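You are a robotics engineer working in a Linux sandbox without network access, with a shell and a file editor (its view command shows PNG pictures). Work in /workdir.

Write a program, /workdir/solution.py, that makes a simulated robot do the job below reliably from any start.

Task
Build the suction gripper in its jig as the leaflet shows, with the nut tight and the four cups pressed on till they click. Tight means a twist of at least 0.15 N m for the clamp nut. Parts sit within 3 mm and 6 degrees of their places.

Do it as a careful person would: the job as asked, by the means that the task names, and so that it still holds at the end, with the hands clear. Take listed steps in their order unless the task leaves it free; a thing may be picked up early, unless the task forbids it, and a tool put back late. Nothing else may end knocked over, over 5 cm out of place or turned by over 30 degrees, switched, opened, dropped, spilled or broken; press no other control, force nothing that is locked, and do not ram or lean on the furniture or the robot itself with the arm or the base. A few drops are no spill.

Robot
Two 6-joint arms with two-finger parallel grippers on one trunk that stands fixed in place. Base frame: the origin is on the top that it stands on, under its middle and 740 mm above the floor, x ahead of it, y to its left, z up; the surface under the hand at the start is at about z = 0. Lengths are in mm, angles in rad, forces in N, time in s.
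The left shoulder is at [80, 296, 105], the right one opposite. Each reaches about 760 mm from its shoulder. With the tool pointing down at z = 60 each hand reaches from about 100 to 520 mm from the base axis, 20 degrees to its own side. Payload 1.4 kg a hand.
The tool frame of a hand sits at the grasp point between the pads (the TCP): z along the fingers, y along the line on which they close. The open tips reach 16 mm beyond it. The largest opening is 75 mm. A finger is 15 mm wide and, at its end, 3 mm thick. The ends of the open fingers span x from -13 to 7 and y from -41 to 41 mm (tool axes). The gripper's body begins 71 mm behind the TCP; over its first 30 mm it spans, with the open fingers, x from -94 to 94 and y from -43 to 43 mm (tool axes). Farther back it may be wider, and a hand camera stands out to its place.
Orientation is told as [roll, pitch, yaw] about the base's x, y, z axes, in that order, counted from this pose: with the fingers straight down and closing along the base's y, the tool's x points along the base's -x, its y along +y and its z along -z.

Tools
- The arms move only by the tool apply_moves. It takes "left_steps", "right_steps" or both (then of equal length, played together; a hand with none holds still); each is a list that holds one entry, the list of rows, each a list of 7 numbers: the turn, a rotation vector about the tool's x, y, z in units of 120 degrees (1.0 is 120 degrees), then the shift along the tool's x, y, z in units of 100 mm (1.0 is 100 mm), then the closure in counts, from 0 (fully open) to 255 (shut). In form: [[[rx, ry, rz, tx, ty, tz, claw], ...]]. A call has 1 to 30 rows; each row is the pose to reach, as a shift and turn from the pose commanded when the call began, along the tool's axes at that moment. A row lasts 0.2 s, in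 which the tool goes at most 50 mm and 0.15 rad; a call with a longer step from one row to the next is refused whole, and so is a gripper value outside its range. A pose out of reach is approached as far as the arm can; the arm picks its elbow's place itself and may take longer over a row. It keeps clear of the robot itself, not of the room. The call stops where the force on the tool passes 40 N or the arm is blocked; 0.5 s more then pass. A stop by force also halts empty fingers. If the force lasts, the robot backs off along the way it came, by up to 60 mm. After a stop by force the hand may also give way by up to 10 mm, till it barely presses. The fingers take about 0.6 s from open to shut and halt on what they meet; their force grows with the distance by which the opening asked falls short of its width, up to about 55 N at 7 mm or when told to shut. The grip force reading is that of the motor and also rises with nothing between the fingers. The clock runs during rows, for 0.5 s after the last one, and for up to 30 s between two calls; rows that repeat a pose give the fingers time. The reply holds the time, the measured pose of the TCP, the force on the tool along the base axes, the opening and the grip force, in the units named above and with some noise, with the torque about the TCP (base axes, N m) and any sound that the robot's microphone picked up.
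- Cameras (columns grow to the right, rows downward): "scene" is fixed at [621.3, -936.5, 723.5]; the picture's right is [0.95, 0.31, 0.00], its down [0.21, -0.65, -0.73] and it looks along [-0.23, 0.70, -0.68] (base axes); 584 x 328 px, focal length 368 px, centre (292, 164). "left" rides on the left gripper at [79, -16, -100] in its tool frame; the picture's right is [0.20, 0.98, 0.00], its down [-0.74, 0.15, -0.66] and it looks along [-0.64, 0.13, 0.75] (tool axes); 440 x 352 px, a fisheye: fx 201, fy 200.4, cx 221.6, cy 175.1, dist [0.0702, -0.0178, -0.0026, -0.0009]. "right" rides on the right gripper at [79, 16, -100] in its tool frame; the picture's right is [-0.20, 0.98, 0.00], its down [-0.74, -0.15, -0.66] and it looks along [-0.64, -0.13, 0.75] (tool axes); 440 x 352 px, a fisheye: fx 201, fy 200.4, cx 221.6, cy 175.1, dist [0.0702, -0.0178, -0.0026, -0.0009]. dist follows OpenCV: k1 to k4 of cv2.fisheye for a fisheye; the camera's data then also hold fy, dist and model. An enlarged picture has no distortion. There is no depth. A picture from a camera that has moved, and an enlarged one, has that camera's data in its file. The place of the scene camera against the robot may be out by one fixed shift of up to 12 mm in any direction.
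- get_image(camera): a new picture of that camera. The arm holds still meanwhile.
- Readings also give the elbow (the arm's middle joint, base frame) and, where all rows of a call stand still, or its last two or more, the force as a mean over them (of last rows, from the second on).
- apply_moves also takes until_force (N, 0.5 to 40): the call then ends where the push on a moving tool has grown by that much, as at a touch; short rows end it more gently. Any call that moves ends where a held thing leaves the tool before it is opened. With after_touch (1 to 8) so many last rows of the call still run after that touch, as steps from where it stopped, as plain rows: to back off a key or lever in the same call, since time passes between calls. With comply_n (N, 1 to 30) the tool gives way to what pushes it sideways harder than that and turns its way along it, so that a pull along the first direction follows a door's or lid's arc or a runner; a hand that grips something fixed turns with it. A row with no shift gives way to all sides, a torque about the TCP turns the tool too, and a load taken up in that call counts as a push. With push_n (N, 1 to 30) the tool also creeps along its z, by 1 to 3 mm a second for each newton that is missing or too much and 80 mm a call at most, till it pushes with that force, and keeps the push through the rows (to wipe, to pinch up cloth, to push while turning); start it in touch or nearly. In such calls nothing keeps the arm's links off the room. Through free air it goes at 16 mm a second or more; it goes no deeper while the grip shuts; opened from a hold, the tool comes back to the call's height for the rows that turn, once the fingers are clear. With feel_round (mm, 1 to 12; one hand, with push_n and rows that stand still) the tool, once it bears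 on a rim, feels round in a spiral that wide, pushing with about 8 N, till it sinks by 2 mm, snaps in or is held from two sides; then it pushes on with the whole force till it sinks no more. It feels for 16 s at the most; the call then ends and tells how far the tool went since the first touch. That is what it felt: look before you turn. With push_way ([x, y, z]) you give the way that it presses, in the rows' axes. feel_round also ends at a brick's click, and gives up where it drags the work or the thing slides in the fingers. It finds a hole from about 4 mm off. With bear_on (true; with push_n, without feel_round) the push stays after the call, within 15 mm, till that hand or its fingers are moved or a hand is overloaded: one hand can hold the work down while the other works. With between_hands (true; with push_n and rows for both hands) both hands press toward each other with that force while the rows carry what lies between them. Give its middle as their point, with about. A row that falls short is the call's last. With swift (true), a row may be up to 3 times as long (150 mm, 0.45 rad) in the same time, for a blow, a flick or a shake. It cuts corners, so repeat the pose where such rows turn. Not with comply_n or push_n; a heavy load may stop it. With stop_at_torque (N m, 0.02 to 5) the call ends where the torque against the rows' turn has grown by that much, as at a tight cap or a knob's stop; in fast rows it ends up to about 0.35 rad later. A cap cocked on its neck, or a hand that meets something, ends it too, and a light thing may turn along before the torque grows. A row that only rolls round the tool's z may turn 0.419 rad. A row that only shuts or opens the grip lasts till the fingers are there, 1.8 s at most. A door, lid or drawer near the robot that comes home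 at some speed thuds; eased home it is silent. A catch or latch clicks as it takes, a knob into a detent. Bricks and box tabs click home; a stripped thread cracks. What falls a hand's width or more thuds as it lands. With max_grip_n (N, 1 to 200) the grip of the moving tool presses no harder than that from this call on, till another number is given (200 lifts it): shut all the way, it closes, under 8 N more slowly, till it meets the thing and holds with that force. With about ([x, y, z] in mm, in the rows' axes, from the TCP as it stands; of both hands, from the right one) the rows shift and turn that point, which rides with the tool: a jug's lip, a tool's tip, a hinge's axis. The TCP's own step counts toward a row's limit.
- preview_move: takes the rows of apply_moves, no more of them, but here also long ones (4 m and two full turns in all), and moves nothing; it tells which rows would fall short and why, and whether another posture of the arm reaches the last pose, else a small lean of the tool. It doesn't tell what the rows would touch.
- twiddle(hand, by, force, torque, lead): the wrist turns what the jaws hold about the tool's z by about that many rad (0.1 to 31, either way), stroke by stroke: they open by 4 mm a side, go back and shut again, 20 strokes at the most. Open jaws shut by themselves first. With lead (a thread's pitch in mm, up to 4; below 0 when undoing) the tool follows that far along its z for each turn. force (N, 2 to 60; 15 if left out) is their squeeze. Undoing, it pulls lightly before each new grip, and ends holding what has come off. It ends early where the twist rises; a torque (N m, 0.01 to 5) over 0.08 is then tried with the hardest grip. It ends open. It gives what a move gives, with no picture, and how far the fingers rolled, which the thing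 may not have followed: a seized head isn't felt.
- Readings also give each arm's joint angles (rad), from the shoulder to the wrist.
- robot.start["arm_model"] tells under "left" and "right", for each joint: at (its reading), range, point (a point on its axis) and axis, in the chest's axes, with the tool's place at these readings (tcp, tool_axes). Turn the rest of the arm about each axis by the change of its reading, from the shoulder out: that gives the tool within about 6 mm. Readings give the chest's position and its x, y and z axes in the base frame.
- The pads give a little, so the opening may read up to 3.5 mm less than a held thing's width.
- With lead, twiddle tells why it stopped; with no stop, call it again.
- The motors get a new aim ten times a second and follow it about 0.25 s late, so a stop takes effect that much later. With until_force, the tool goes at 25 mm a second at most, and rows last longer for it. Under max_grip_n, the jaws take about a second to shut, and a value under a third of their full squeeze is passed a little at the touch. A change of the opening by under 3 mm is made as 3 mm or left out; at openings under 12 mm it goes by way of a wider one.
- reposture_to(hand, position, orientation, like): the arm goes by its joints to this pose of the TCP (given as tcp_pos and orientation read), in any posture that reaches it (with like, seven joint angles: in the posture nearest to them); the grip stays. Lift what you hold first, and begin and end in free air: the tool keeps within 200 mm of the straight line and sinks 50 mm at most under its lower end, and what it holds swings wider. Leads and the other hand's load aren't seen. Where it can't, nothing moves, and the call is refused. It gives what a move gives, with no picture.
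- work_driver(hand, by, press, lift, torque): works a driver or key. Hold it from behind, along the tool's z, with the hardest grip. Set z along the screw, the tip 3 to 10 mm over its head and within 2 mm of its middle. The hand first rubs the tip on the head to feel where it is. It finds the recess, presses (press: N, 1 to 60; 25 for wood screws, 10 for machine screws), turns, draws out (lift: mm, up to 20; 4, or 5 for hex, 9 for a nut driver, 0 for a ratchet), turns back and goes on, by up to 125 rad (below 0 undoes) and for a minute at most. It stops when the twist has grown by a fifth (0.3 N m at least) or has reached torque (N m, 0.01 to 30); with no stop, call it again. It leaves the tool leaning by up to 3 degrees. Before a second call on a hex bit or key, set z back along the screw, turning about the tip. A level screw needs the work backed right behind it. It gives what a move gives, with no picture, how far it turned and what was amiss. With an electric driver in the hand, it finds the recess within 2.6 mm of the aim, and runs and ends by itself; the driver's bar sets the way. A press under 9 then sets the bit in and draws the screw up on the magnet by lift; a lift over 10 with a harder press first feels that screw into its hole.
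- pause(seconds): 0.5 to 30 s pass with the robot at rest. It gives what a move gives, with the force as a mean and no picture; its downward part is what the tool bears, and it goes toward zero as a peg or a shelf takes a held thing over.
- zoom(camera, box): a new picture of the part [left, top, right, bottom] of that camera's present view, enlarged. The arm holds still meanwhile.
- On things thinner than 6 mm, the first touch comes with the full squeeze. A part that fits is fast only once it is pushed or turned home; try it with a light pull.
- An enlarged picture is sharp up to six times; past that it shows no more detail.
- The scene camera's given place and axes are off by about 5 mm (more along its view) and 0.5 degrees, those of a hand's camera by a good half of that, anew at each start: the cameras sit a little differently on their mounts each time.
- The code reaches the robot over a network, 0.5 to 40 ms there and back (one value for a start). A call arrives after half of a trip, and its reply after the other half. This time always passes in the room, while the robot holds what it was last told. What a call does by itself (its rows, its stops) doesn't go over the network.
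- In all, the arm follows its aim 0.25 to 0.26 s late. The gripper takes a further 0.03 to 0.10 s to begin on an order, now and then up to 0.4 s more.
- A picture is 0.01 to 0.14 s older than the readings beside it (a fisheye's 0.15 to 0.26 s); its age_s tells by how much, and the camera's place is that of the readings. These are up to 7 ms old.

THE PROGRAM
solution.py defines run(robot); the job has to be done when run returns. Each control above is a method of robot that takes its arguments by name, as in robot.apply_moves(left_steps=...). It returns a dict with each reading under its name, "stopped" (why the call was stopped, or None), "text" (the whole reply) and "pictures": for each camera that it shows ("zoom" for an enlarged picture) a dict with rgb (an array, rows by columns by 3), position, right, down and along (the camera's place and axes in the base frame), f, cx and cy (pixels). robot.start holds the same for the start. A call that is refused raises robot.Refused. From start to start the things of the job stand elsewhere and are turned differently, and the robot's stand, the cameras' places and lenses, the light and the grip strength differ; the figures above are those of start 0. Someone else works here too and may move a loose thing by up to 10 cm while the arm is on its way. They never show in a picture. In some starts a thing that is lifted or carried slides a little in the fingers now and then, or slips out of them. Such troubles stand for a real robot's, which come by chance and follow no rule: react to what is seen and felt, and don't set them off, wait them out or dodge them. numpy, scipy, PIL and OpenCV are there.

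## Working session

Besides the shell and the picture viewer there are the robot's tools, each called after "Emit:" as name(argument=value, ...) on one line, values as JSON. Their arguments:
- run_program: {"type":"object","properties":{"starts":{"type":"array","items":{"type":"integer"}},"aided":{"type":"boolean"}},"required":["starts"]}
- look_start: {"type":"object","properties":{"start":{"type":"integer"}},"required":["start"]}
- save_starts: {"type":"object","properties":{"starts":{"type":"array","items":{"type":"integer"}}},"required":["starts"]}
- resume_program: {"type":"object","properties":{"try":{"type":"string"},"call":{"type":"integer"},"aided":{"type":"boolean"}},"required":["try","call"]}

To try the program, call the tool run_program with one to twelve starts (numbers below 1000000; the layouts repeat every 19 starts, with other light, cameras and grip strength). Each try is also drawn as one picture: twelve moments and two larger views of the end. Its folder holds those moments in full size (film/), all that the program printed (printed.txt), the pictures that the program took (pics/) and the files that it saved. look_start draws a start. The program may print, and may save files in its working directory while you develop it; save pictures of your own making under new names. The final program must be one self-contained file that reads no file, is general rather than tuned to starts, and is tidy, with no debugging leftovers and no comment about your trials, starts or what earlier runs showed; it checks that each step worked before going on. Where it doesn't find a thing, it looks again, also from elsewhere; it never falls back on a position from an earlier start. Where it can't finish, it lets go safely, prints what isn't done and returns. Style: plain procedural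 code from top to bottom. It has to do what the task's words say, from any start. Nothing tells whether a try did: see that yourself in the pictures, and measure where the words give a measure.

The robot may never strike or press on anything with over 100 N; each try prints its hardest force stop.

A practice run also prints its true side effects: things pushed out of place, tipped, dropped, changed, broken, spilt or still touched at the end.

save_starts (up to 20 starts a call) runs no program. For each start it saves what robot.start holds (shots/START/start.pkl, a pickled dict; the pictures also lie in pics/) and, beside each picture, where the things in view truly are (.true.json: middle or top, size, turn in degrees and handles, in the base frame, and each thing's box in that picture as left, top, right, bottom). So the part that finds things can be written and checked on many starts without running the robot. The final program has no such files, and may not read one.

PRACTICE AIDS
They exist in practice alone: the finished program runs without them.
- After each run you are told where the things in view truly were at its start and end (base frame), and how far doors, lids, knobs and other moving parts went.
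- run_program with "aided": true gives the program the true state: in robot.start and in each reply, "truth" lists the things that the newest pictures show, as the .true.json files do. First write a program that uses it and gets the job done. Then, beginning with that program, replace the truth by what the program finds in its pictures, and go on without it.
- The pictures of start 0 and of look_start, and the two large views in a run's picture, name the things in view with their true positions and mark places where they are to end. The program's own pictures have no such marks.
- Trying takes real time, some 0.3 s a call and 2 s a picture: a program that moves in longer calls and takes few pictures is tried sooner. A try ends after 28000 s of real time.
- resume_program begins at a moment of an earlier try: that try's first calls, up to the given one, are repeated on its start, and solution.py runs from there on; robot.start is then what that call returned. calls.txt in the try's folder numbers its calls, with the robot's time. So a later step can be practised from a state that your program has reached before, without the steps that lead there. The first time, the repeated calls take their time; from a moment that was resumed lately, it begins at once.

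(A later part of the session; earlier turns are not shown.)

```bash
cd /workdir && wc -l src/* dev/*.py && cat src/10_base.py src/20_shapes.py src/25_kinds.py
```

```text
   133 src/10_base.py
    72 src/20_shapes.py
    90 src/25_kinds.py
   204 src/30_vision.py
   136 src/35_find.py
   329 src/40_arm.py
   353 src/50_survey.py
   106 src/60_plan.py
   249 src/70_handle.py
    50 src/75_fasten.py
    34 src/80_job.py
    40 dev/debug.py
     4 dev/ed.py
    36 dev/k1.py
    28 dev/kin0.py
   108 dev/lib.py
    59 dev/m0.py
    60 dev/mock.py
    12 dev/mont.py
    11 dev/scenes.py
     8 dev/t_a.py
    13 dev/t_b.py
    34 dev/t_id.py
     4 dev/t_survey.py
     9 dev/truth.py
  2182 total
import itertools
import re

import cv2
import numpy as np
from scipy import ndimage
from scipy.optimize import least_squares
from scipy.spatial.transform import Rotation

HANDS = ("left", "right")
S = {}  # everything that the program has learnt about the robot and the table


# ---------------------------------------------------------------- geometry

def shift(x, y=0.0, z=0.0):
    T = np.eye(4)
    T[:3, 3] = x if np.ndim(x) else (x, y, z)
    return T


def turn(axis, angle):
    """Rotation about axis 0, 1 or 2; angle may be an array."""
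    angle = np.asarray(angle, float)
    T = np.zeros(angle.shape + (4, 4))
    i, j = (axis + 1) % 3, (axis + 2) % 3
    T[..., axis, axis] = T[..., 3, 3] = 1
    T[..., i, i] = T[..., j, j] = np.cos(angle)
    T[..., j, i] = np.sin(angle)
    T[..., i, j] = -np.sin(angle)
    return T


def motion(v):
    """Pose from a shift (mm) and a rotation vector (rad)."""
    T = shift(v[:3])
    T[:3, :3] = cv2.Rodrigues(np.array(v[3:], float))[0]
    return T


def vector(T):
    return np.r_[T[:3, 3], Rotation.from_matrix(T[:3, :3]).as_rotvec()]


def inv(T):
    return np.linalg.inv(T)


def moved(T, points):
    return np.asarray(points, float) @ T[:3, :3].T + T[:3, 3]


def upright(x, y, yaw=0.0, z=0.0):
    return shift(x, y, z) @ turn(2, yaw)


def yaw_of(T):
    return np.arctan2(T[1, 0], T[0, 0])


def lean_of(T):
    return np.arccos(np.clip(T[2, 2], -1, 1))


def wrap(angle, period=2 * np.pi):
    return (angle + period / 2) % period - period / 2


def norm(v):
    return np.linalg.norm(v, axis=-1)


def unit(v):
    return v / (norm(v)[..., None] + 1e-12)


def between(A, B, part):
    """The pose that lies this part of the straight way from A to B."""
    return A @ motion(part * vector(inv(A) @ B))


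# -------------------------------------------------------------- kinematics

DOWN = np.diag([-1.0, 1.0, -1.0, 1.0])
AXES = (2, 1, 1, 1, 0, 2)
LINKS = ((20, 0, 0), (0, 0, 264), (-60, 0, 245), (0, 0, 74), (0, 0, 0), (44, 0, 166.2))
Q_LOW = np.array([-2.5, -1.5, 0.45, -1.50, -1.45, -1.99])
Q_HIGH = np.array([2.5, 2.0, 2.95, 1.50, 1.45, 1.99])


def link_frames(hand, q):
    """The frame at the far end of each link; the last one is the tool's."""
    q = np.asarray(q, float)
    T, frames = shift(S[hand]["base"]), []
    for j in range(6):
        T = T @ turn(AXES[j], q[..., j]) @ shift(*LINKS[j])
        frames.append(T)
    return frames


def forward(hand, q):
    return link_frames(hand, q)[-1]


def inverse(hand, T):
    """Joint angles for a tool pose, or for many; NaN where it is too far."""
    R = T[..., :3, :3]
    wrist = T[..., :3, 3] - R @ np.array(LINKS[5]) - S[hand]["base"]
    swing = np.arctan2(wrist[..., 1], wrist[..., 0])
    M = turn(2, -swing)[..., :3, :3] @ R
    pitch = np.arctan2(M[..., 0, 2], M[..., 2, 2]) % (2 * np.pi)
    r = np.hypot(wrist[..., 0], wrist[..., 1]) - LINKS[0][0] - LINKS[3][2] * np.sin(pitch)
    z = wrist[..., 2] - LINKS[3][2] * np.cos(pitch)
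    upper, fore = LINKS[1][2], np.hypot(LINKS[2][0], LINKS[2][2])
    with np.errstate(invalid="ignore"):
        bend = np.arccos((r * r + z * z - upper ** 2 - fore ** 2) / (2 * upper * fore))
    shoulder = np.arctan2(r, z) - np.arctan2(fore * np.sin(bend), upper + fore * np.cos(bend))
    elbow = bend + np.arctan2(-LINKS[2][0], LINKS[2][2])
    return np.stack([swing, shoulder, elbow, pitch - shoulder - elbow,
                     -np.arcsin(np.clip(M[..., 1, 2], -1, 1)),
                     np.arctan2(M[..., 1, 0], M[..., 1, 1])], -1)


def in_range(q, margin=0.0):
    return np.all((q >= Q_LOW + margin) & (q <= Q_HIGH - margin), axis=-1)


def jacobian(hand, q):
    """Shift (mm) and turn (rad) of the TCP in base axes for each rad of a joint."""
    frames = [shift(S[hand]["base"])] + link_frames(hand, q)
    axes = np.array([frames[j + 1][:3, AXES[j]] for j in range(6)])
    levers = np.array([frames[6][:3, 3] - frames[j][:3, 3] for j in range(6)])
    return np.vstack([np.cross(axes, levers).T, axes.T])


# ------------------------------------------------------------------ shapes
# A shape is a list of convex solids, each with the colour it has in soft light.

WHITE, TABLE, BLACK, STEEL = (165, 165, 158), (78, 80, 82), (30, 30, 31), (135, 136, 137)
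BRASS, ORANGE, BLUE, RED = (115, 85, 20), (150, 72, 22), (15, 55, 115), (112, 16, 12)
FINGER, DARK, GREEN = (45, 45, 45), (60, 60, 60), (20, 75, 40)


def solid(low, high, colour, frame=np.eye(4), step=2.5, marks=3, sunk=0.0):
    """The solid between two anticlockwise rings of corners, with points along its edges.

    marks says which edges count: none (0), those of the lower ring (1), or all (3).
    sunk says how much lower they truly lie, as at the foot of a chamfer.
    """
    low, high = moved(frame, low), moved(frame, high)
    n = len(low)
    nxt = np.roll(np.arange(n), -1)
    sides = unit(np.cross(high[nxt] - low, high - low[nxt]))
    caps = [unit(np.cross(ring - ring.mean(0), ring[nxt] - ring.mean(0)).sum(0)) for ring in (low, high)]
    normals = np.vstack([sides, -caps[0], caps[1]])
    corners = np.vstack([low, high])
    edges = []
    for i in range(n):
        for a, b, face in ((low[i], low[nxt[i]], n), (high[i], high[nxt[i]], n + 1), (low[i], high[i], (i - 1) % n))[:marks]:
            count = max(1, round(norm(b - a) / step))
            edges += [np.r_[a + (b - a) * (k + 0.5) / count, unit(b - a), normals[i], normals[face], sunk]
                      for k in range(count)]
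    middle = (corners.min(0) + corners.max(0)) / 2
    return dict(normals=normals, offsets=(corners @ normals.T).max(0), corners=corners, middle=middle,
                radius=norm(corners - middle).max(), colour=np.array(colour, float),
                edges=np.array(edges).reshape(-1, 13))


def placed(shape, T):
    """A shape moved into other axes."""
    R = T[:3, :3].T
    return [dict(part, normals=part["normals"] @ R, offsets=part["offsets"] + part["normals"] @ R @ T[:3, 3],
                 corners=moved(T, part["corners"]), middle=moved(T, part["middle"]),
                 edges=np.c_[moved(T, part["edges"][:, :3]), (part["edges"][:, 3:12].reshape(-1, 3) @ R).reshape(-1, 9),
                             part["edges"][:, 12]])
            for part in shape]


def ring(radius, z, x=0.0, y=0.0, n=28):
    a = (np.arange(n) + 0.5) * 2 * np.pi / n
    return np.c_[x + radius * np.cos(a), y + radius * np.sin(a), np.full(n, float(z))]


def oblong(x0, x1, y0, y1, z, rounding=0.0):
    points = []
    for k, (x, y) in enumerate(((x1, y1), (x0, y1), (x0, y0), (x1, y0))):
        centre = np.array([x, y]) - rounding * np.sign([x - (x0 + x1) / 2, y - (y0 + y1) / 2])
        for a in (k + np.linspace(0, 1, 4 if rounding else 1)) * np.pi / 2:
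            points.append([*(centre + rounding * np.array([np.cos(a), np.sin(a)])), z])
    return np.array(points)


def block(x0, x1, y0, y1, z0, z1, colour, rounding=0.0, **more):
    return [solid(oblong(x0, x1, y0, y1, z0, rounding), oblong(x0, x1, y0, y1, z1, rounding), colour, **more)]


def turned(profile, colour, x=0.0, y=0.0, n=28, **more):
    """A round body from its (radius, height) profile."""
    return [solid(ring(r0, z0, x, y, n), ring(r1, z1, x, y, n), colour, **more)
            for (r0, z0), (r1, z1) in zip(profile, profile[1:]) if z1 > z0]


def bore(radius, z, colour, x=0.0, y=0.0, shade=0.4, sunk=0.0):
    """The mouth of a hole, as a dark disc."""
    return turned([(radius, z), (radius, z + 0.02)], shade * np.array(colour), x, y, n=20, marks=1, step=1.5, sunk=sunk)


def across(profile, colour, z, n=20):
    """A round body that lies along x at height z."""
    return turned(profile, colour, n=n, frame=shift(0, 0, z) @ turn(1, np.pi / 2))


def hull(x0, x1, y0, y1, z0, z1, rounding=0.0, frame=np.eye(4)):
    """A box with rounded upright edges, for keeping clear of: its pose, half sizes and rounding."""
    low, high = np.array([x0, y0, z0], float), np.array([x1, y1, z1], float)
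    return frame @ shift((low + high) / 2), (high - low) / 2, rounding


def drum(radius, z0, z1, frame=np.eye(4)):
    return hull(-radius, radius, -radius, radius, z0, z1, radius, frame)


def filled(hulls, margin=0.0):
    """Hulls as a shape that can hide other things."""
    return [s for T, (x, y, z), rounding in hulls
            for s in block(-x - margin, x + margin, -y - margin, y + margin, -z - margin, z + margin, FINGER,
                           0.9 * rounding, frame=T, marks=0)]


def fingers(gap):
    """Both fingers in the tool's axes, from their back edge, front edge, recess and thickness at each depth."""
    shape = []
    for side in (1, -1):
        cuts = [oblong(back, front, *sorted((side * (gap / 2 + recess), side * (gap / 2 + thick))), z)
                for z, back, front, recess, thick in FINGER_CUTS]
        shape += [solid(low, high, FINGER, step=1.5, marks=3 * (k < 3)) for k, (high, low) in enumerate(zip(cuts, cuts[1:]))]
    return shape + block(-94, 10, -70, 70, -101, -64, FINGER, marks=0)


FINGER_CUTS = ((16, 1, 5.5, 0, 1.5), (13.5, -7, 7, 0, 2), (-12, -28, 7, 0, 6.5), (-42, -45, 7, 1.8, 19), (-64, -58, 7, 2, 30))
SEATS = ((95, 0), (-95, 0), (0, 60), (0, -60))
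FLOOR = 10.5  # height of the bottom of the jig's holes
SHEET = shift(0, -96, 0) @ turn(0, 1.082)  # the leaflet's face on its stand
COIL = np.array([[7 * np.cos(2 * np.pi * t), 7 * np.sin(2 * np.pi * t), 1 + 5.5 * np.clip(t, 0, 4)] for t in np.arange(-0.5, 5, 0.05)])
MAST = shift(0, 0, 85) @ turn(1, -0.3)

# tint: the map in which a kind stands out; middle: a point well inside it; size: its radius seen from above;
# folds: how often it fits onto itself in one turn (0 for a round thing); rough: how blurred its outline is (mm).
KINDS = {
    "jig": dict(
        tint="light", middle=(0, 0, 23), size=140, folds=2, hulls=[hull(-120, 120, -82, 82, 0, 23, 10)],
        shape=block(-120, 120, -82, 82, FLOOR, 23, WHITE, 10, step=6) + block(-120, 120, -82, 82, 0, FLOOR, BLACK, 10, marks=0)
        + block(-25.4, 25.4, -25.4, 25.4, 23, 23.02, DARK, marks=1, sunk=1)
        + [s for x, y in SEATS for s in bore(9.4, 23, WHITE, x, y, sunk=0.9)]),
    "leaflet": dict(
        tint="busy", middle=(0, -26, 131), size=220, folds=1, hulls=[hull(-210, 210, 0, 300, -120, 0, frame=SHEET)],
        shape=block(-210, 210, 0, 297, -1, 0, WHITE, frame=SHEET, step=8)),
    "wall": dict(hulls=[hull(-2000, 2000, 0, 900, -800, 1500)], shape=[]),
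    "tray": dict(
        tint="green", middle=(0, 0, 20), size=65, folds=0, hulls=[drum(72, 0, 32), drum(36, 0, 72)],
        shape=turned([(55, 0), (55, 28)], GREEN)),
    "mast": dict(
        tint="light", middle=(0, 0, 30), size=55, folds=0,
        hulls=[drum(60, 0, 42), drum(45, 0, 110), drum(30, 0, 900, MAST)], shape=turned([(55, 0), (55, 38)], STEEL)),
    "hub": dict(
        tint="light", middle=(0, 0, 22), size=35, folds=4, hulls=[hull(-25, 25, -25, 25, 0, 22), drum(7, 0, 69)],
        shape=block(-24.9, 24.9, -24.9, 24.9, 0.4, 21.7, STEEL)
        + turned([(7, 21.7), (7, 57.5), (4.6, 58.4), (4, 58.4), (4, 67.7), (3, 69)], STEEL, step=1.5)),
    "stem": dict(
        tint="brass", middle=(0, 0, 16), size=9, folds=0, hulls=[drum(9, 0, 22), drum(5, 0, 71)],
        shape=turned([(8.2, 0), (9, 0.8), (9, 21.9), (5, 21.9), (5, 61.4), (4, 62.4), (4, 69.9), (2.9, 71)], BRASS, step=1.5)),
    "long arm": dict(
        tint="blue", middle=(0, 0, 12), size=110, folds=2, hulls=[hull(-110, 110, -12, 12, 0, 16)],
        shape=block(-110, -12.5, -12, 12, 0, 16, BLUE) + block(12.5, 110, -12, 12, 0, 16, BLUE)
        + block(-12.5, 12.5, -12, 12, 0, 8, BLUE) + bore(7.9, 8, BLUE) + bore(5.7, 16, BLUE, 95) + bore(5.7, 16, BLUE, -95)),
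    "short arm": dict(
        tint="red", middle=(0, 0, 12), size=76, folds=2, hulls=[hull(-12, 12, -75, 75, 0, 16), hull(-3, 3, -20, 20, 0, 22)],
        shape=block(-12, 12, -75, -12.5, 0, 16, RED) + block(-12, 12, 12.5, 75, 0, 16, RED)
        + block(-12, 12, -12.5, 12.5, 8, 16, RED) + bore(7.9, 16, RED) + bore(5.7, 16, RED, 0, 60) + bore(5.7, 16, RED, 0, -60)
        + [s for y in (17, -17) for s in turned([(2.5, 16), (2.5, 22)], STEEL, 0, y, n=10, marks=0)]),
    "ejector": dict(
        tint="dark", middle=(0, 0, 14), size=30, folds=1, hulls=[hull(-15, 15, -24, 24, 0, 22), hull(-29, 38, -8, 8, 3, 19)],
        shape=block(-15, 15, -24, 24, 0, 22, BLACK, 3) + across([(8, 15), (8, 36.6), (7, 37.6)], WHITE, 11)
        + across([(5.5, -26), (5.5, -15)], BRASS, 11) + across([(5.5, -29), (5.5, -26)], BLUE, 11)
        + bore(7.5, 22, BLACK) + bore(3, 22, BLACK, 0, 17) + bore(3, 22, BLACK, 0, -17)),
    "nut": dict(
        tint="brass", middle=(0, 0, 12), size=15, folds=0, rough=1.3, hulls=[drum(15, 0, 18)],
        shape=turned([(8.3, 0), (8.3, 5), (14.9, 5), (14.9, 17), (14, 18)], BRASS, step=1.5) + bore(4.3, 18, BRASS, sunk=0.7)),
    "spring": dict(
        tint="busy", middle=(0, 0, 12), size=8, folds=0, hulls=[drum(8, 0, 24)],
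        shape=turned([(7.8, 0.5), (7.8, 23.3)], STEEL, step=1.5) + bore(6, 23.3, STEEL, shade=0.6)),
    "cup": dict(
        tint="orange", middle=(0, 0, 22), size=20, folds=0, hulls=[drum(20, 10, 31), drum(10, 0, 31)],
        shape=turned([(10, 0), (10, 10), (17, 14.6), (17, 15.2), (11.3, 20), (20, 30), (20, 30.8)], ORANGE, step=1.5)),
}
```

```bash
cd /workdir && cat src/40_arm.py
```

```text
# ---------------------------------------------------- where the hands truly are
# The readings are off by a turn in each joint, the sag of the shoulder, and the seats of the arm and the gripper.

SAG = 1.8e-5  # rad for each mm of reach
DOUBT = np.r_[[0.06] * 6, 0.5, 20, 20, 6, 0.008, 0.008, 0.02, [8] * 3, [0.01] * 3]
SHOULDER = np.array([0, 1, 0, 0, 0, 0])


def note(reply):
    """Takes in the readings and sounds of a reply."""
    for hand, side in zip(HANDS, (-1, 1)):
        read = np.eye(4)
        read[:3, :3] = Rotation.from_euler("xyz", reply[hand + "_orientation"]).as_matrix()
        read = shift(reply[hand + "_tcp_pos"]) @ read @ DOWN
        q = (np.delete(reply[hand + "_joint angles"], 2) - [0, 0, 0, 0, np.pi / 2, 0]) * [side, 1, 1, 1, side, side]
        rough, weight = forward(hand, q), np.array([20] * 3 + [3000] * 3)
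        miss = np.r_[read[:3, 3] - rough[:3, 3], vector(read @ inv(rough))[3:]] * weight
        J = jacobian(hand, q) * weight[:, None]
        S[hand].update(q=q + np.linalg.solve(J.T @ J + 1e6 * np.eye(6), J.T @ miss), gap=reply[hand + "_finger_gap"],
                       force=np.array(reply[hand + "_wrist_force"]), torque=np.array(reply[hand + "_ft_torque"]))
    S["heard"] += " ".join(line for line in reply["text"].splitlines() if not re.match(r"(left|right)(_| joints)|chest |t:", line))
    S["t"] = reply["t"]  # dev
    return reply


def reach_of(q):
    """How far out the wrist is; the shoulder's load grows with it."""
    return LINKS[1][2] * np.sin(q[..., 1:2]) + LINKS[2][2] * np.sin(q[..., 1:2] + q[..., 2:3] - 0.24)


def true_frames(hand, q=None):
    arm = S[hand]
    q = (arm["q"] if q is None else q) + arm["offsets"]
    frames = [arm["stand"] @ F for F in link_frames(hand, q + arm["sag"] * reach_of(q))]
    return frames[:5] + [frames[5] @ arm["mount"]]


def tool_at(hand, q=None):
    """The true pose of the tool, now or at other angles."""
    return true_frames(hand, q)[5]


def angles_for(hand, T):
    arm = S[hand]
    q = inverse(hand, inv(arm["stand"]) @ T @ inv(arm["mount"]))
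    return q - arm["sag"] * reach_of(q) - arm["offsets"]


def adopt(hand, errors):
    arm = S[hand]
    arm.update(errors=errors, offsets=errors[:6], sag=SAG * (1 + errors[6]) * SHOULDER,
               stand=shift(arm["base"]) @ motion(errors[7:13]) @ shift(-arm["base"]),
               mount=arm["told lens"] @ motion(errors[13:]) @ inv(arm["lens"]))


def learn_errors(hand):
    """Fits an arm's errors to its sightings of the jig, and to the heights at which it saw parts stand."""
    arm = S[hand]
    q, seen, weights = (np.array([s[key] for s in arm["sightings"]]) for key in ("q", "seen", "weight"))
    levels = np.reshape(arm["levels"], (-1, 9))

    def misses(errors):
        adopt(hand, errors)
        off = inv(S["jig"]["pose"]) @ tool_at(hand, q) @ arm["lens"] @ seen
        off = np.c_[off[:, :3, 3], Rotation.from_matrix(off[:, :3, :3]).as_rotvec()]
        up = (tool_at(hand, levels[:, :6]) @ arm["lens"])[:, 2]
        heights = np.sum(up[:, :3] * levels[:, 6:], 1) + up[:, 3]
        return np.r_[np.einsum("nij,ni->nj", weights, off).ravel(), heights / 0.8, errors / DOUBT]

    adopt(hand, least_squares(misses, arm["errors"], x_scale=DOUBT, loss="soft_l1", f_scale=2, max_nfev=25).x)
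    S["rms"] = misses(arm["errors"])[:-19].std()  # dev


# ------------------------------------------------------------ keeping clear

def arm_hulls(hand, q=None):
    F = true_frames(hand, q)
    foot = S[hand]["stand"] @ shift(*S[hand]["base"][:2])
    return [drum(48, 0, 150, foot), hull(-40, 40, -105, 105, 0, 4, frame=foot), drum(42, -264, 45, F[1]),
            hull(-40, 105, -42, 42, -285, -165, frame=F[2]), drum(38, -245, 40, F[2]), drum(50, -74, 45, F[3]),
            drum(40, -200, -100, F[5] @ shift(-44)), hull(-94, 10, -70, 70, -101, -42, frame=F[5]),
            hull(-45, 7, -55, 55, -42, 16, frame=F[5]), hull(0, 95, -30, 30, -135, -85, frame=F[5])]


def gripper_balls(hand, gap):
    """The gripper as balls (x, y, z, radius) in the tool's axes; those of the fingers are mere points."""
    cuts, balls = np.array(FINGER_CUTS[::-1]), []
    for z in (16, 13.5, 8, 1, -6, -13, -22, -32, -42):
        back, front, recess, thick = (np.interp(z, cuts[:, 0], cuts[:, k]) for k in range(1, 5))
        balls += [(x, side * (gap / 2 + y), z, 0) for x in np.linspace(back, front, 2 + int((front - back) / 14))
                  for y in (recess, thick) for side in (1, -1)]
    for x in np.linspace(-83, -1, 5):
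        balls += [(x, y, -55, 14) for y in np.linspace(-1, 1, 5) * (gap / 2 + 19)]
        balls += [(x, y, -82, 20) for y in (-27, 0, 27)]
    camera = S[hand]["lens"][:3, 3]
    balls += [(*(camera + (camera - [-10, 0, -135]) * -k / 5), 13) for k in range(1, 5)]
    return np.array(balls + [(*(camera + [4, 0, -5]), 18), (-44, 0, -125, 40), (-44, 0, -175, 46), (-44, 0, -235, 52)])


def load_balls(kind, grip):
    """A held part as balls in the tool's axes."""
    balls = []
    for T, half, rounding in KINDS[kind]["hulls"]:
        radius = min(half)
        lines = [np.linspace(radius - h, h - radius, 1 + int(np.ceil(2 * (h - radius) / max(radius, 8)))) for h in half]
        balls += [(*centre, radius) for centre in moved(grip @ T, np.stack(np.meshgrid(*lines), -1).reshape(-1, 3))]
    return np.array(balls)


def thing_hulls(but=()):
    things = [thing for thing in S["things"] if thing["state"] != "held" and not any(thing is b for b in but)]
    return [(thing["pose"] @ T, half, rounding) for thing in things for T, half, rounding in KINDS[thing["kind"]]["hulls"]]


def obstacles(hand, but=(), other_parked=False):
    """The hulls of all that a hand has to keep clear of."""
    other = HANDS[1 - HANDS.index(hand)]
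    return thing_hulls(but) + arm_hulls(other, S[other]["rest"] if other_parked else None) + arm_hulls(hand)[:2]


def distances(points, one_hull):
    T, half, rounding = one_hull
    d = np.abs((points - T[:3, 3]) @ T[:3, :3]) - half + [rounding, rounding, 0]
    flat = np.hypot(np.maximum(d[..., 0], 0), np.maximum(d[..., 1], 0)) + np.minimum(np.maximum(d[..., 0], d[..., 1]), 0) - rounding
    return np.hypot(np.maximum(flat, 0), np.maximum(d[..., 2], 0)) + np.minimum(np.maximum(flat, d[..., 2]), 0)


def clearance(tools, balls, hulls, most=30.0):
    """For each tool pose, how far its balls stay from the hulls (up to most), and from the table."""
    points = balls[:, :3] @ tools[:, :3, :3].transpose(0, 2, 1) + tools[:, None, :3, 3]
    middle = np.array([-10, 0, -70])
    middles, extent = tools[:, :3, :3] @ middle + tools[:, :3, 3], (norm(balls[:, :3] - middle) + balls[:, 3]).max()
    lowest, room = (points[..., 2] - balls[:, 3]).min(1), np.full(len(tools), most)
    for one in hulls:
        top = one[0][2, 3] + np.abs(one[0][2, :3]) @ one[1]
        near = np.flatnonzero((distances(middles, one) < extent + room) & (lowest < top + room))
        room[near] = np.minimum(room[near], (distances(points[near], one) - balls[:, 3]).min(1, initial=most))
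    return room, lowest


def balls_now(hand, gap=None):
    arm = S[hand]
    balls = gripper_balls(hand, max(arm["gap"], gap or 0))
    return np.vstack([balls, load_balls(arm["load"]["kind"], arm["grip"])]) if arm["load"] else balls


def spaced(hand, corners, mm, rad):
    """Joint angles along straight legs between corners, with steps of the tool no longer than given."""
    path = [corners[0]]
    for a, b in zip(corners, corners[1:]):
        T = forward(hand, np.linspace(a, b, 5))
        cosine = (np.einsum("nij,nij->n", T[1:, :3, :3], T[:-1, :3, :3]) - 1) / 2
        steps = 4 * max(norm(np.diff(T[:, :3, 3], axis=0)).max() / mm, np.arccos(np.clip(cosine, -1, 1)).max() / rad)
        path += list(np.linspace(a, b, 1 + max(1, int(np.ceil(steps))))[1:])


def way_to(hand, goal, gap=None):
    """Corners of a way through the joints' angles that rises over the small things and keeps clear of the rest."""
    start, balls, hulls = S[hand]["q"], balls_now(hand, gap), obstacles(hand)

    def spare(corners):
        path = spaced(hand, corners, 12, 0.08)
        tools = tool_at(hand, path)
        room, lowest = clearance(tools, balls, hulls)
        gone = np.r_[0, np.cumsum(norm(np.diff(tools[:, :3, 3], axis=0)))]
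        aside = [norm(tools[:, :2, 3] - tools[end, :2, 3]) for end in (0, -1)]
        wanted = np.minimum.reduce([room[0] - 2 + 0.1 * gone, room[-1] - 2 + 0.1 * (gone[-1] - gone), np.full(len(path), 22)])
        height = np.minimum.reduce([lowest[0] - 4 + 0.5 * aside[0], lowest[-1] - 4 + 0.5 * aside[1], np.full(len(path), 92)])
        return min((room - wanted).min(), (lowest - height).min())

    def lifted(q, lift, fold):
        return np.clip(q + np.array([0, -lift - fold, fold, 0, 0, 0]), Q_LOW, Q_HIGH)

    ways = [[start, goal]]
    for lift, fold in itertools.product((0.08, 0.16, 0.3, 0.5), (0, 0.3, 0.7)):
        a, b = lifted(start, lift, fold), lifted(goal, lift, fold)
        ways += [[start, a, goal], [start, b, goal], [start, a, b, goal]]
    ways.sort(key=lambda way: np.abs(np.diff(way, axis=0) * [1, 1.5, 1.2, 0.6, 0.5, 0.5]).max(1).sum() + 0.05 * len(way))
    for _ in range(150):
        lift, fold = S["dice"].uniform(0.05, 0.5, 2), S["dice"].uniform(-0.2, 0.8, 2)
        middle = np.clip((start + goal) / 2 + S["dice"].normal([0, -0.6, 0.2, 0, 0, 0], [0.4, 0.3, 0.4, 0.3, 0.3, 0.6]), Q_LOW, Q_HIGH)
        ways.append([start, lifted(start, lift[0], fold[0]), middle, lifted(goal, lift[1], fold[1]), goal])
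    return next((way for way in ways if spare(np.array(way)) >= 0), None)


# ------------------------------------------------------------------- moving

STIFFNESS = np.array([80, 80, 80, 10, 10, 10]) * 1000  # N mm for each rad
FRICTION = np.array([[9, 0, 14, 20, 17, 14], [9, 0, 20, 23, 17, 14]]) / 1000


def lag(q, way):
    """How far friction holds each joint behind its order, going forward (1) or back (-1)."""
    load = np.maximum(reach_of(q), 180) * SHOULDER / 1e6
    return way * np.where(way > 0, FRICTION[0] + 65 * load, FRICTION[1] + 90 * load)


def claw_for(gap):
    return int(np.clip(round(255 * (1 - gap / 75)), 0, 255))


def reset_aim(hand):
    """Orders the arm to where it is, so that its commanded pose is known again."""
    arm = S[hand]
    T = forward(hand, arm["q"])
    angles = Rotation.from_matrix((T @ DOWN)[:3, :3]).as_euler("xyz")
    arm["aim"] = arm["q"]
    note(S["robot"].reposture_to(hand=hand, position=T[:3, 3].tolist(), orientation=angles.tolist()))


def send(hand, orders, gap=None, **options):
    """Plays joint orders as rows; gap is the opening asked. Returns False where a call was cut short."""
    arm = S[hand]
    if gap is not None:
        arm["claw"] = claw_for(gap)
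    orders = spaced(hand, [arm["aim"], *np.clip(orders, Q_LOW - 0.03, Q_HIGH + 0.03)], 46, 0.14)[1:]
    for rows in np.array_split(orders, -(-len(orders) // 30)):
        steps = [vector(step) for step in inv(forward(hand, arm["aim"])) @ forward(hand, rows)]
        steps = [[*(v[3:] / np.radians(120)), *(v[:3] / 100), arm["claw"]] for v in steps]
        before = len(S["heard"])
        reply = note(S["robot"].apply_moves(**{hand + "_steps": [steps]}, **options))
        arm["aim"] = rows[-1]
        data("send", hand, rows, arm["q"], arm["force"], arm["gap"])  # dev
        if re.sub(r"stops so far: \d+(, the hardest at \d+ N)?", "", S["heard"][before:]).strip(): log("HEARD", S["heard"][before:])  # dev
        if "commanded pose is now the measured one" in S["heard"][before:]:
            arm["aim"] = arm["q"]
            return False
        if reply["stopped"] or re.search("short|out of reach", S["heard"][before:]) or np.abs(arm["q"] - arm["aim"]).max() > 0.07:
            log("RESYNC", reply["stopped"], (arm["q"] - arm["aim"]) * 1000)  # dev
            reset_aim(hand)
            return False
    return True


def follow(hand, path, gap=None, lead=0.0, **options):
    """Moves along a path of joint angles, leading each joint by its friction, and comes to rest at the end."""
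    led = path[1:] + lag(path[1:], np.tanh(np.diff(path, axis=0) * max(len(path) - 1, 1) / 0.004))
    return send(hand, np.array([*led, led[-1], path[-1]]) + lead, gap, **options)


def travel(hand, goal, gap=None):
    """Goes to joint angles by a clear way. Returns whether it got there."""
    way = way_to(hand, goal, gap)
    if way is None: log("no way", hand, S[hand]["q"], goal)  # dev
    return way is not None and follow(hand, spaced(hand, way, 38, 0.115), gap)


def glide(hand, T, gap=None, step=15.0):
    """Goes to a tool pose in a straight line, as nearly as the joints allow."""
    now = tool_at(hand)
    way = vector(inv(now) @ T)
    count = int(np.ceil(max(norm(way[:3]) / step, norm(way[3:]) / 0.08, 1)))
    path = angles_for(hand, np.array([between(now, T, k / count) for k in range(1, count + 1)]))
    path = np.clip(path[~np.isnan(path).any(1)], Q_LOW - 0.02, Q_HIGH + 0.02)
    return len(path) > 0 and follow(hand, np.vstack([S[hand]["q"], path]), gap)


def lowered(hand, q, depth):
    """The angles at which the shoulder alone has lowered the tool by depth."""
    return q - depth * SHOULDER / jacobian(hand, q)[2, 1]


def sink(hand, depth):
    """Lowers the tool by the shoulder alone, so that no other joint slips."""
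    q = S[hand]["q"]
    path = np.linspace(q, lowered(hand, q, depth), 2 + int(abs(depth) / 3))[1:]
    led = path + lag(path, SHOULDER * np.sign(depth))
    return send(hand, [*led, led[-1], path[-1]])


def bearing(hand, point, force, twist=0.0):
    """How far the orders have to lead the joints for a point of the tool to press with a force and twist (N mm)."""
    J = jacobian(hand, S[hand]["q"])
    torque = np.cross(tool_at(hand)[:3, :3] @ point, force) + [0, 0, twist]
    return np.r_[force, torque] @ J / STIFFNESS


def wiggle(hand, point, push, side, twist=0.0):
    """Presses a point of the tool down while a side force goes round, which shakes a part down a chamfer."""
    q, angles = S[hand]["q"], np.arange(16) * np.pi / 4
    down = q + lag(q, SHOULDER) + bearing(hand, point, [0, 0, -push])
    rows = [down + bearing(hand, point, [side * np.cos(a), side * np.sin(a), 0], twist * np.sin(1.5 * a)) for a in angles]
    return send(hand, [down, *rows, down, down])


def miss_of(hand, T, points):
    """How far points of the tool will be from their places at T, once it has sunk to that height."""
    drop = tool_at(hand)[2, 3] - T[2, 3]
    then = tool_at(hand, lowered(hand, S[hand]["q"], drop))
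    return max(norm(moved(then, points) - moved(T, points)).max(), 25 * norm(vector(inv(then) @ T)[3:]))


def settle(hand, T, height, tolerance, points, rounds=5):
    """Brings the tool to where it has only to sink by height to be at T. Returns how far it will miss.

    It makes the same short descent again and again and corrects its aim each time.
    All joints turn in that descent, so none sticks, and it ends nearly alike each time.
    """
    arm, goal = S[hand], angles_for(hand, T)
    if np.isnan(goal).any():
        return np.inf
    goal, run = lowered(hand, goal, -height), np.array([0.016, 0.03, 0.016, 0, 0, 0.025])
    J = jacobian(hand, goal)[:2]
    run[3:5] = np.clip(np.linalg.lstsq(J[:, 3:5], -J @ run, rcond=None)[0], -0.05, 0.05)
    trace = []  # dev
    for attempt in range(rounds):
        end = goal + arm["bias"]
        back, ramp = end - run + lag(end, -np.sign(run)), np.linspace(end - run, end, 6) + lag(end, np.sign(run))
        send(hand, [(arm["q"] + 2 * back) / 3, back, *ramp, ramp[-1], end])
        arm["bias"] = np.clip(arm["bias"] + (goal - arm["q"]) * max(0.8 - 0.2 * attempt, 0.45), -0.02, 0.02)
        trace.append(round(float(miss_of(hand, T, points)), 1))  # dev
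        if miss_of(hand, T, points) < tolerance * (1 + 0.15 * attempt):
            break
    log("   settle", trace, arm["bias"] * 1000)  # dev
    return miss_of(hand, T, points)


def above(hand, T, height):
    """A tool pose this much over T; where the joints forbid that, it is tipped outward or drawn back a little."""
    outward = turn(2, np.arctan2(*(T[:2, 3] - S[hand]["base"][:2])[::-1]))
    for tip, back in ((0, 0), (0.1, 0), (0, 10), (0.2, 0), (0, 25), (0.3, 0), (0, 45), (0.45, 0)):
        P = shift(T[:3, 3] + [0, 0, height] - back * outward[:3, 0])
        P[:3, :3] = (outward @ turn(1, -tip) @ inv(outward) @ T)[:3, :3]
        if in_range(angles_for(hand, P)):
            break
    return P
```

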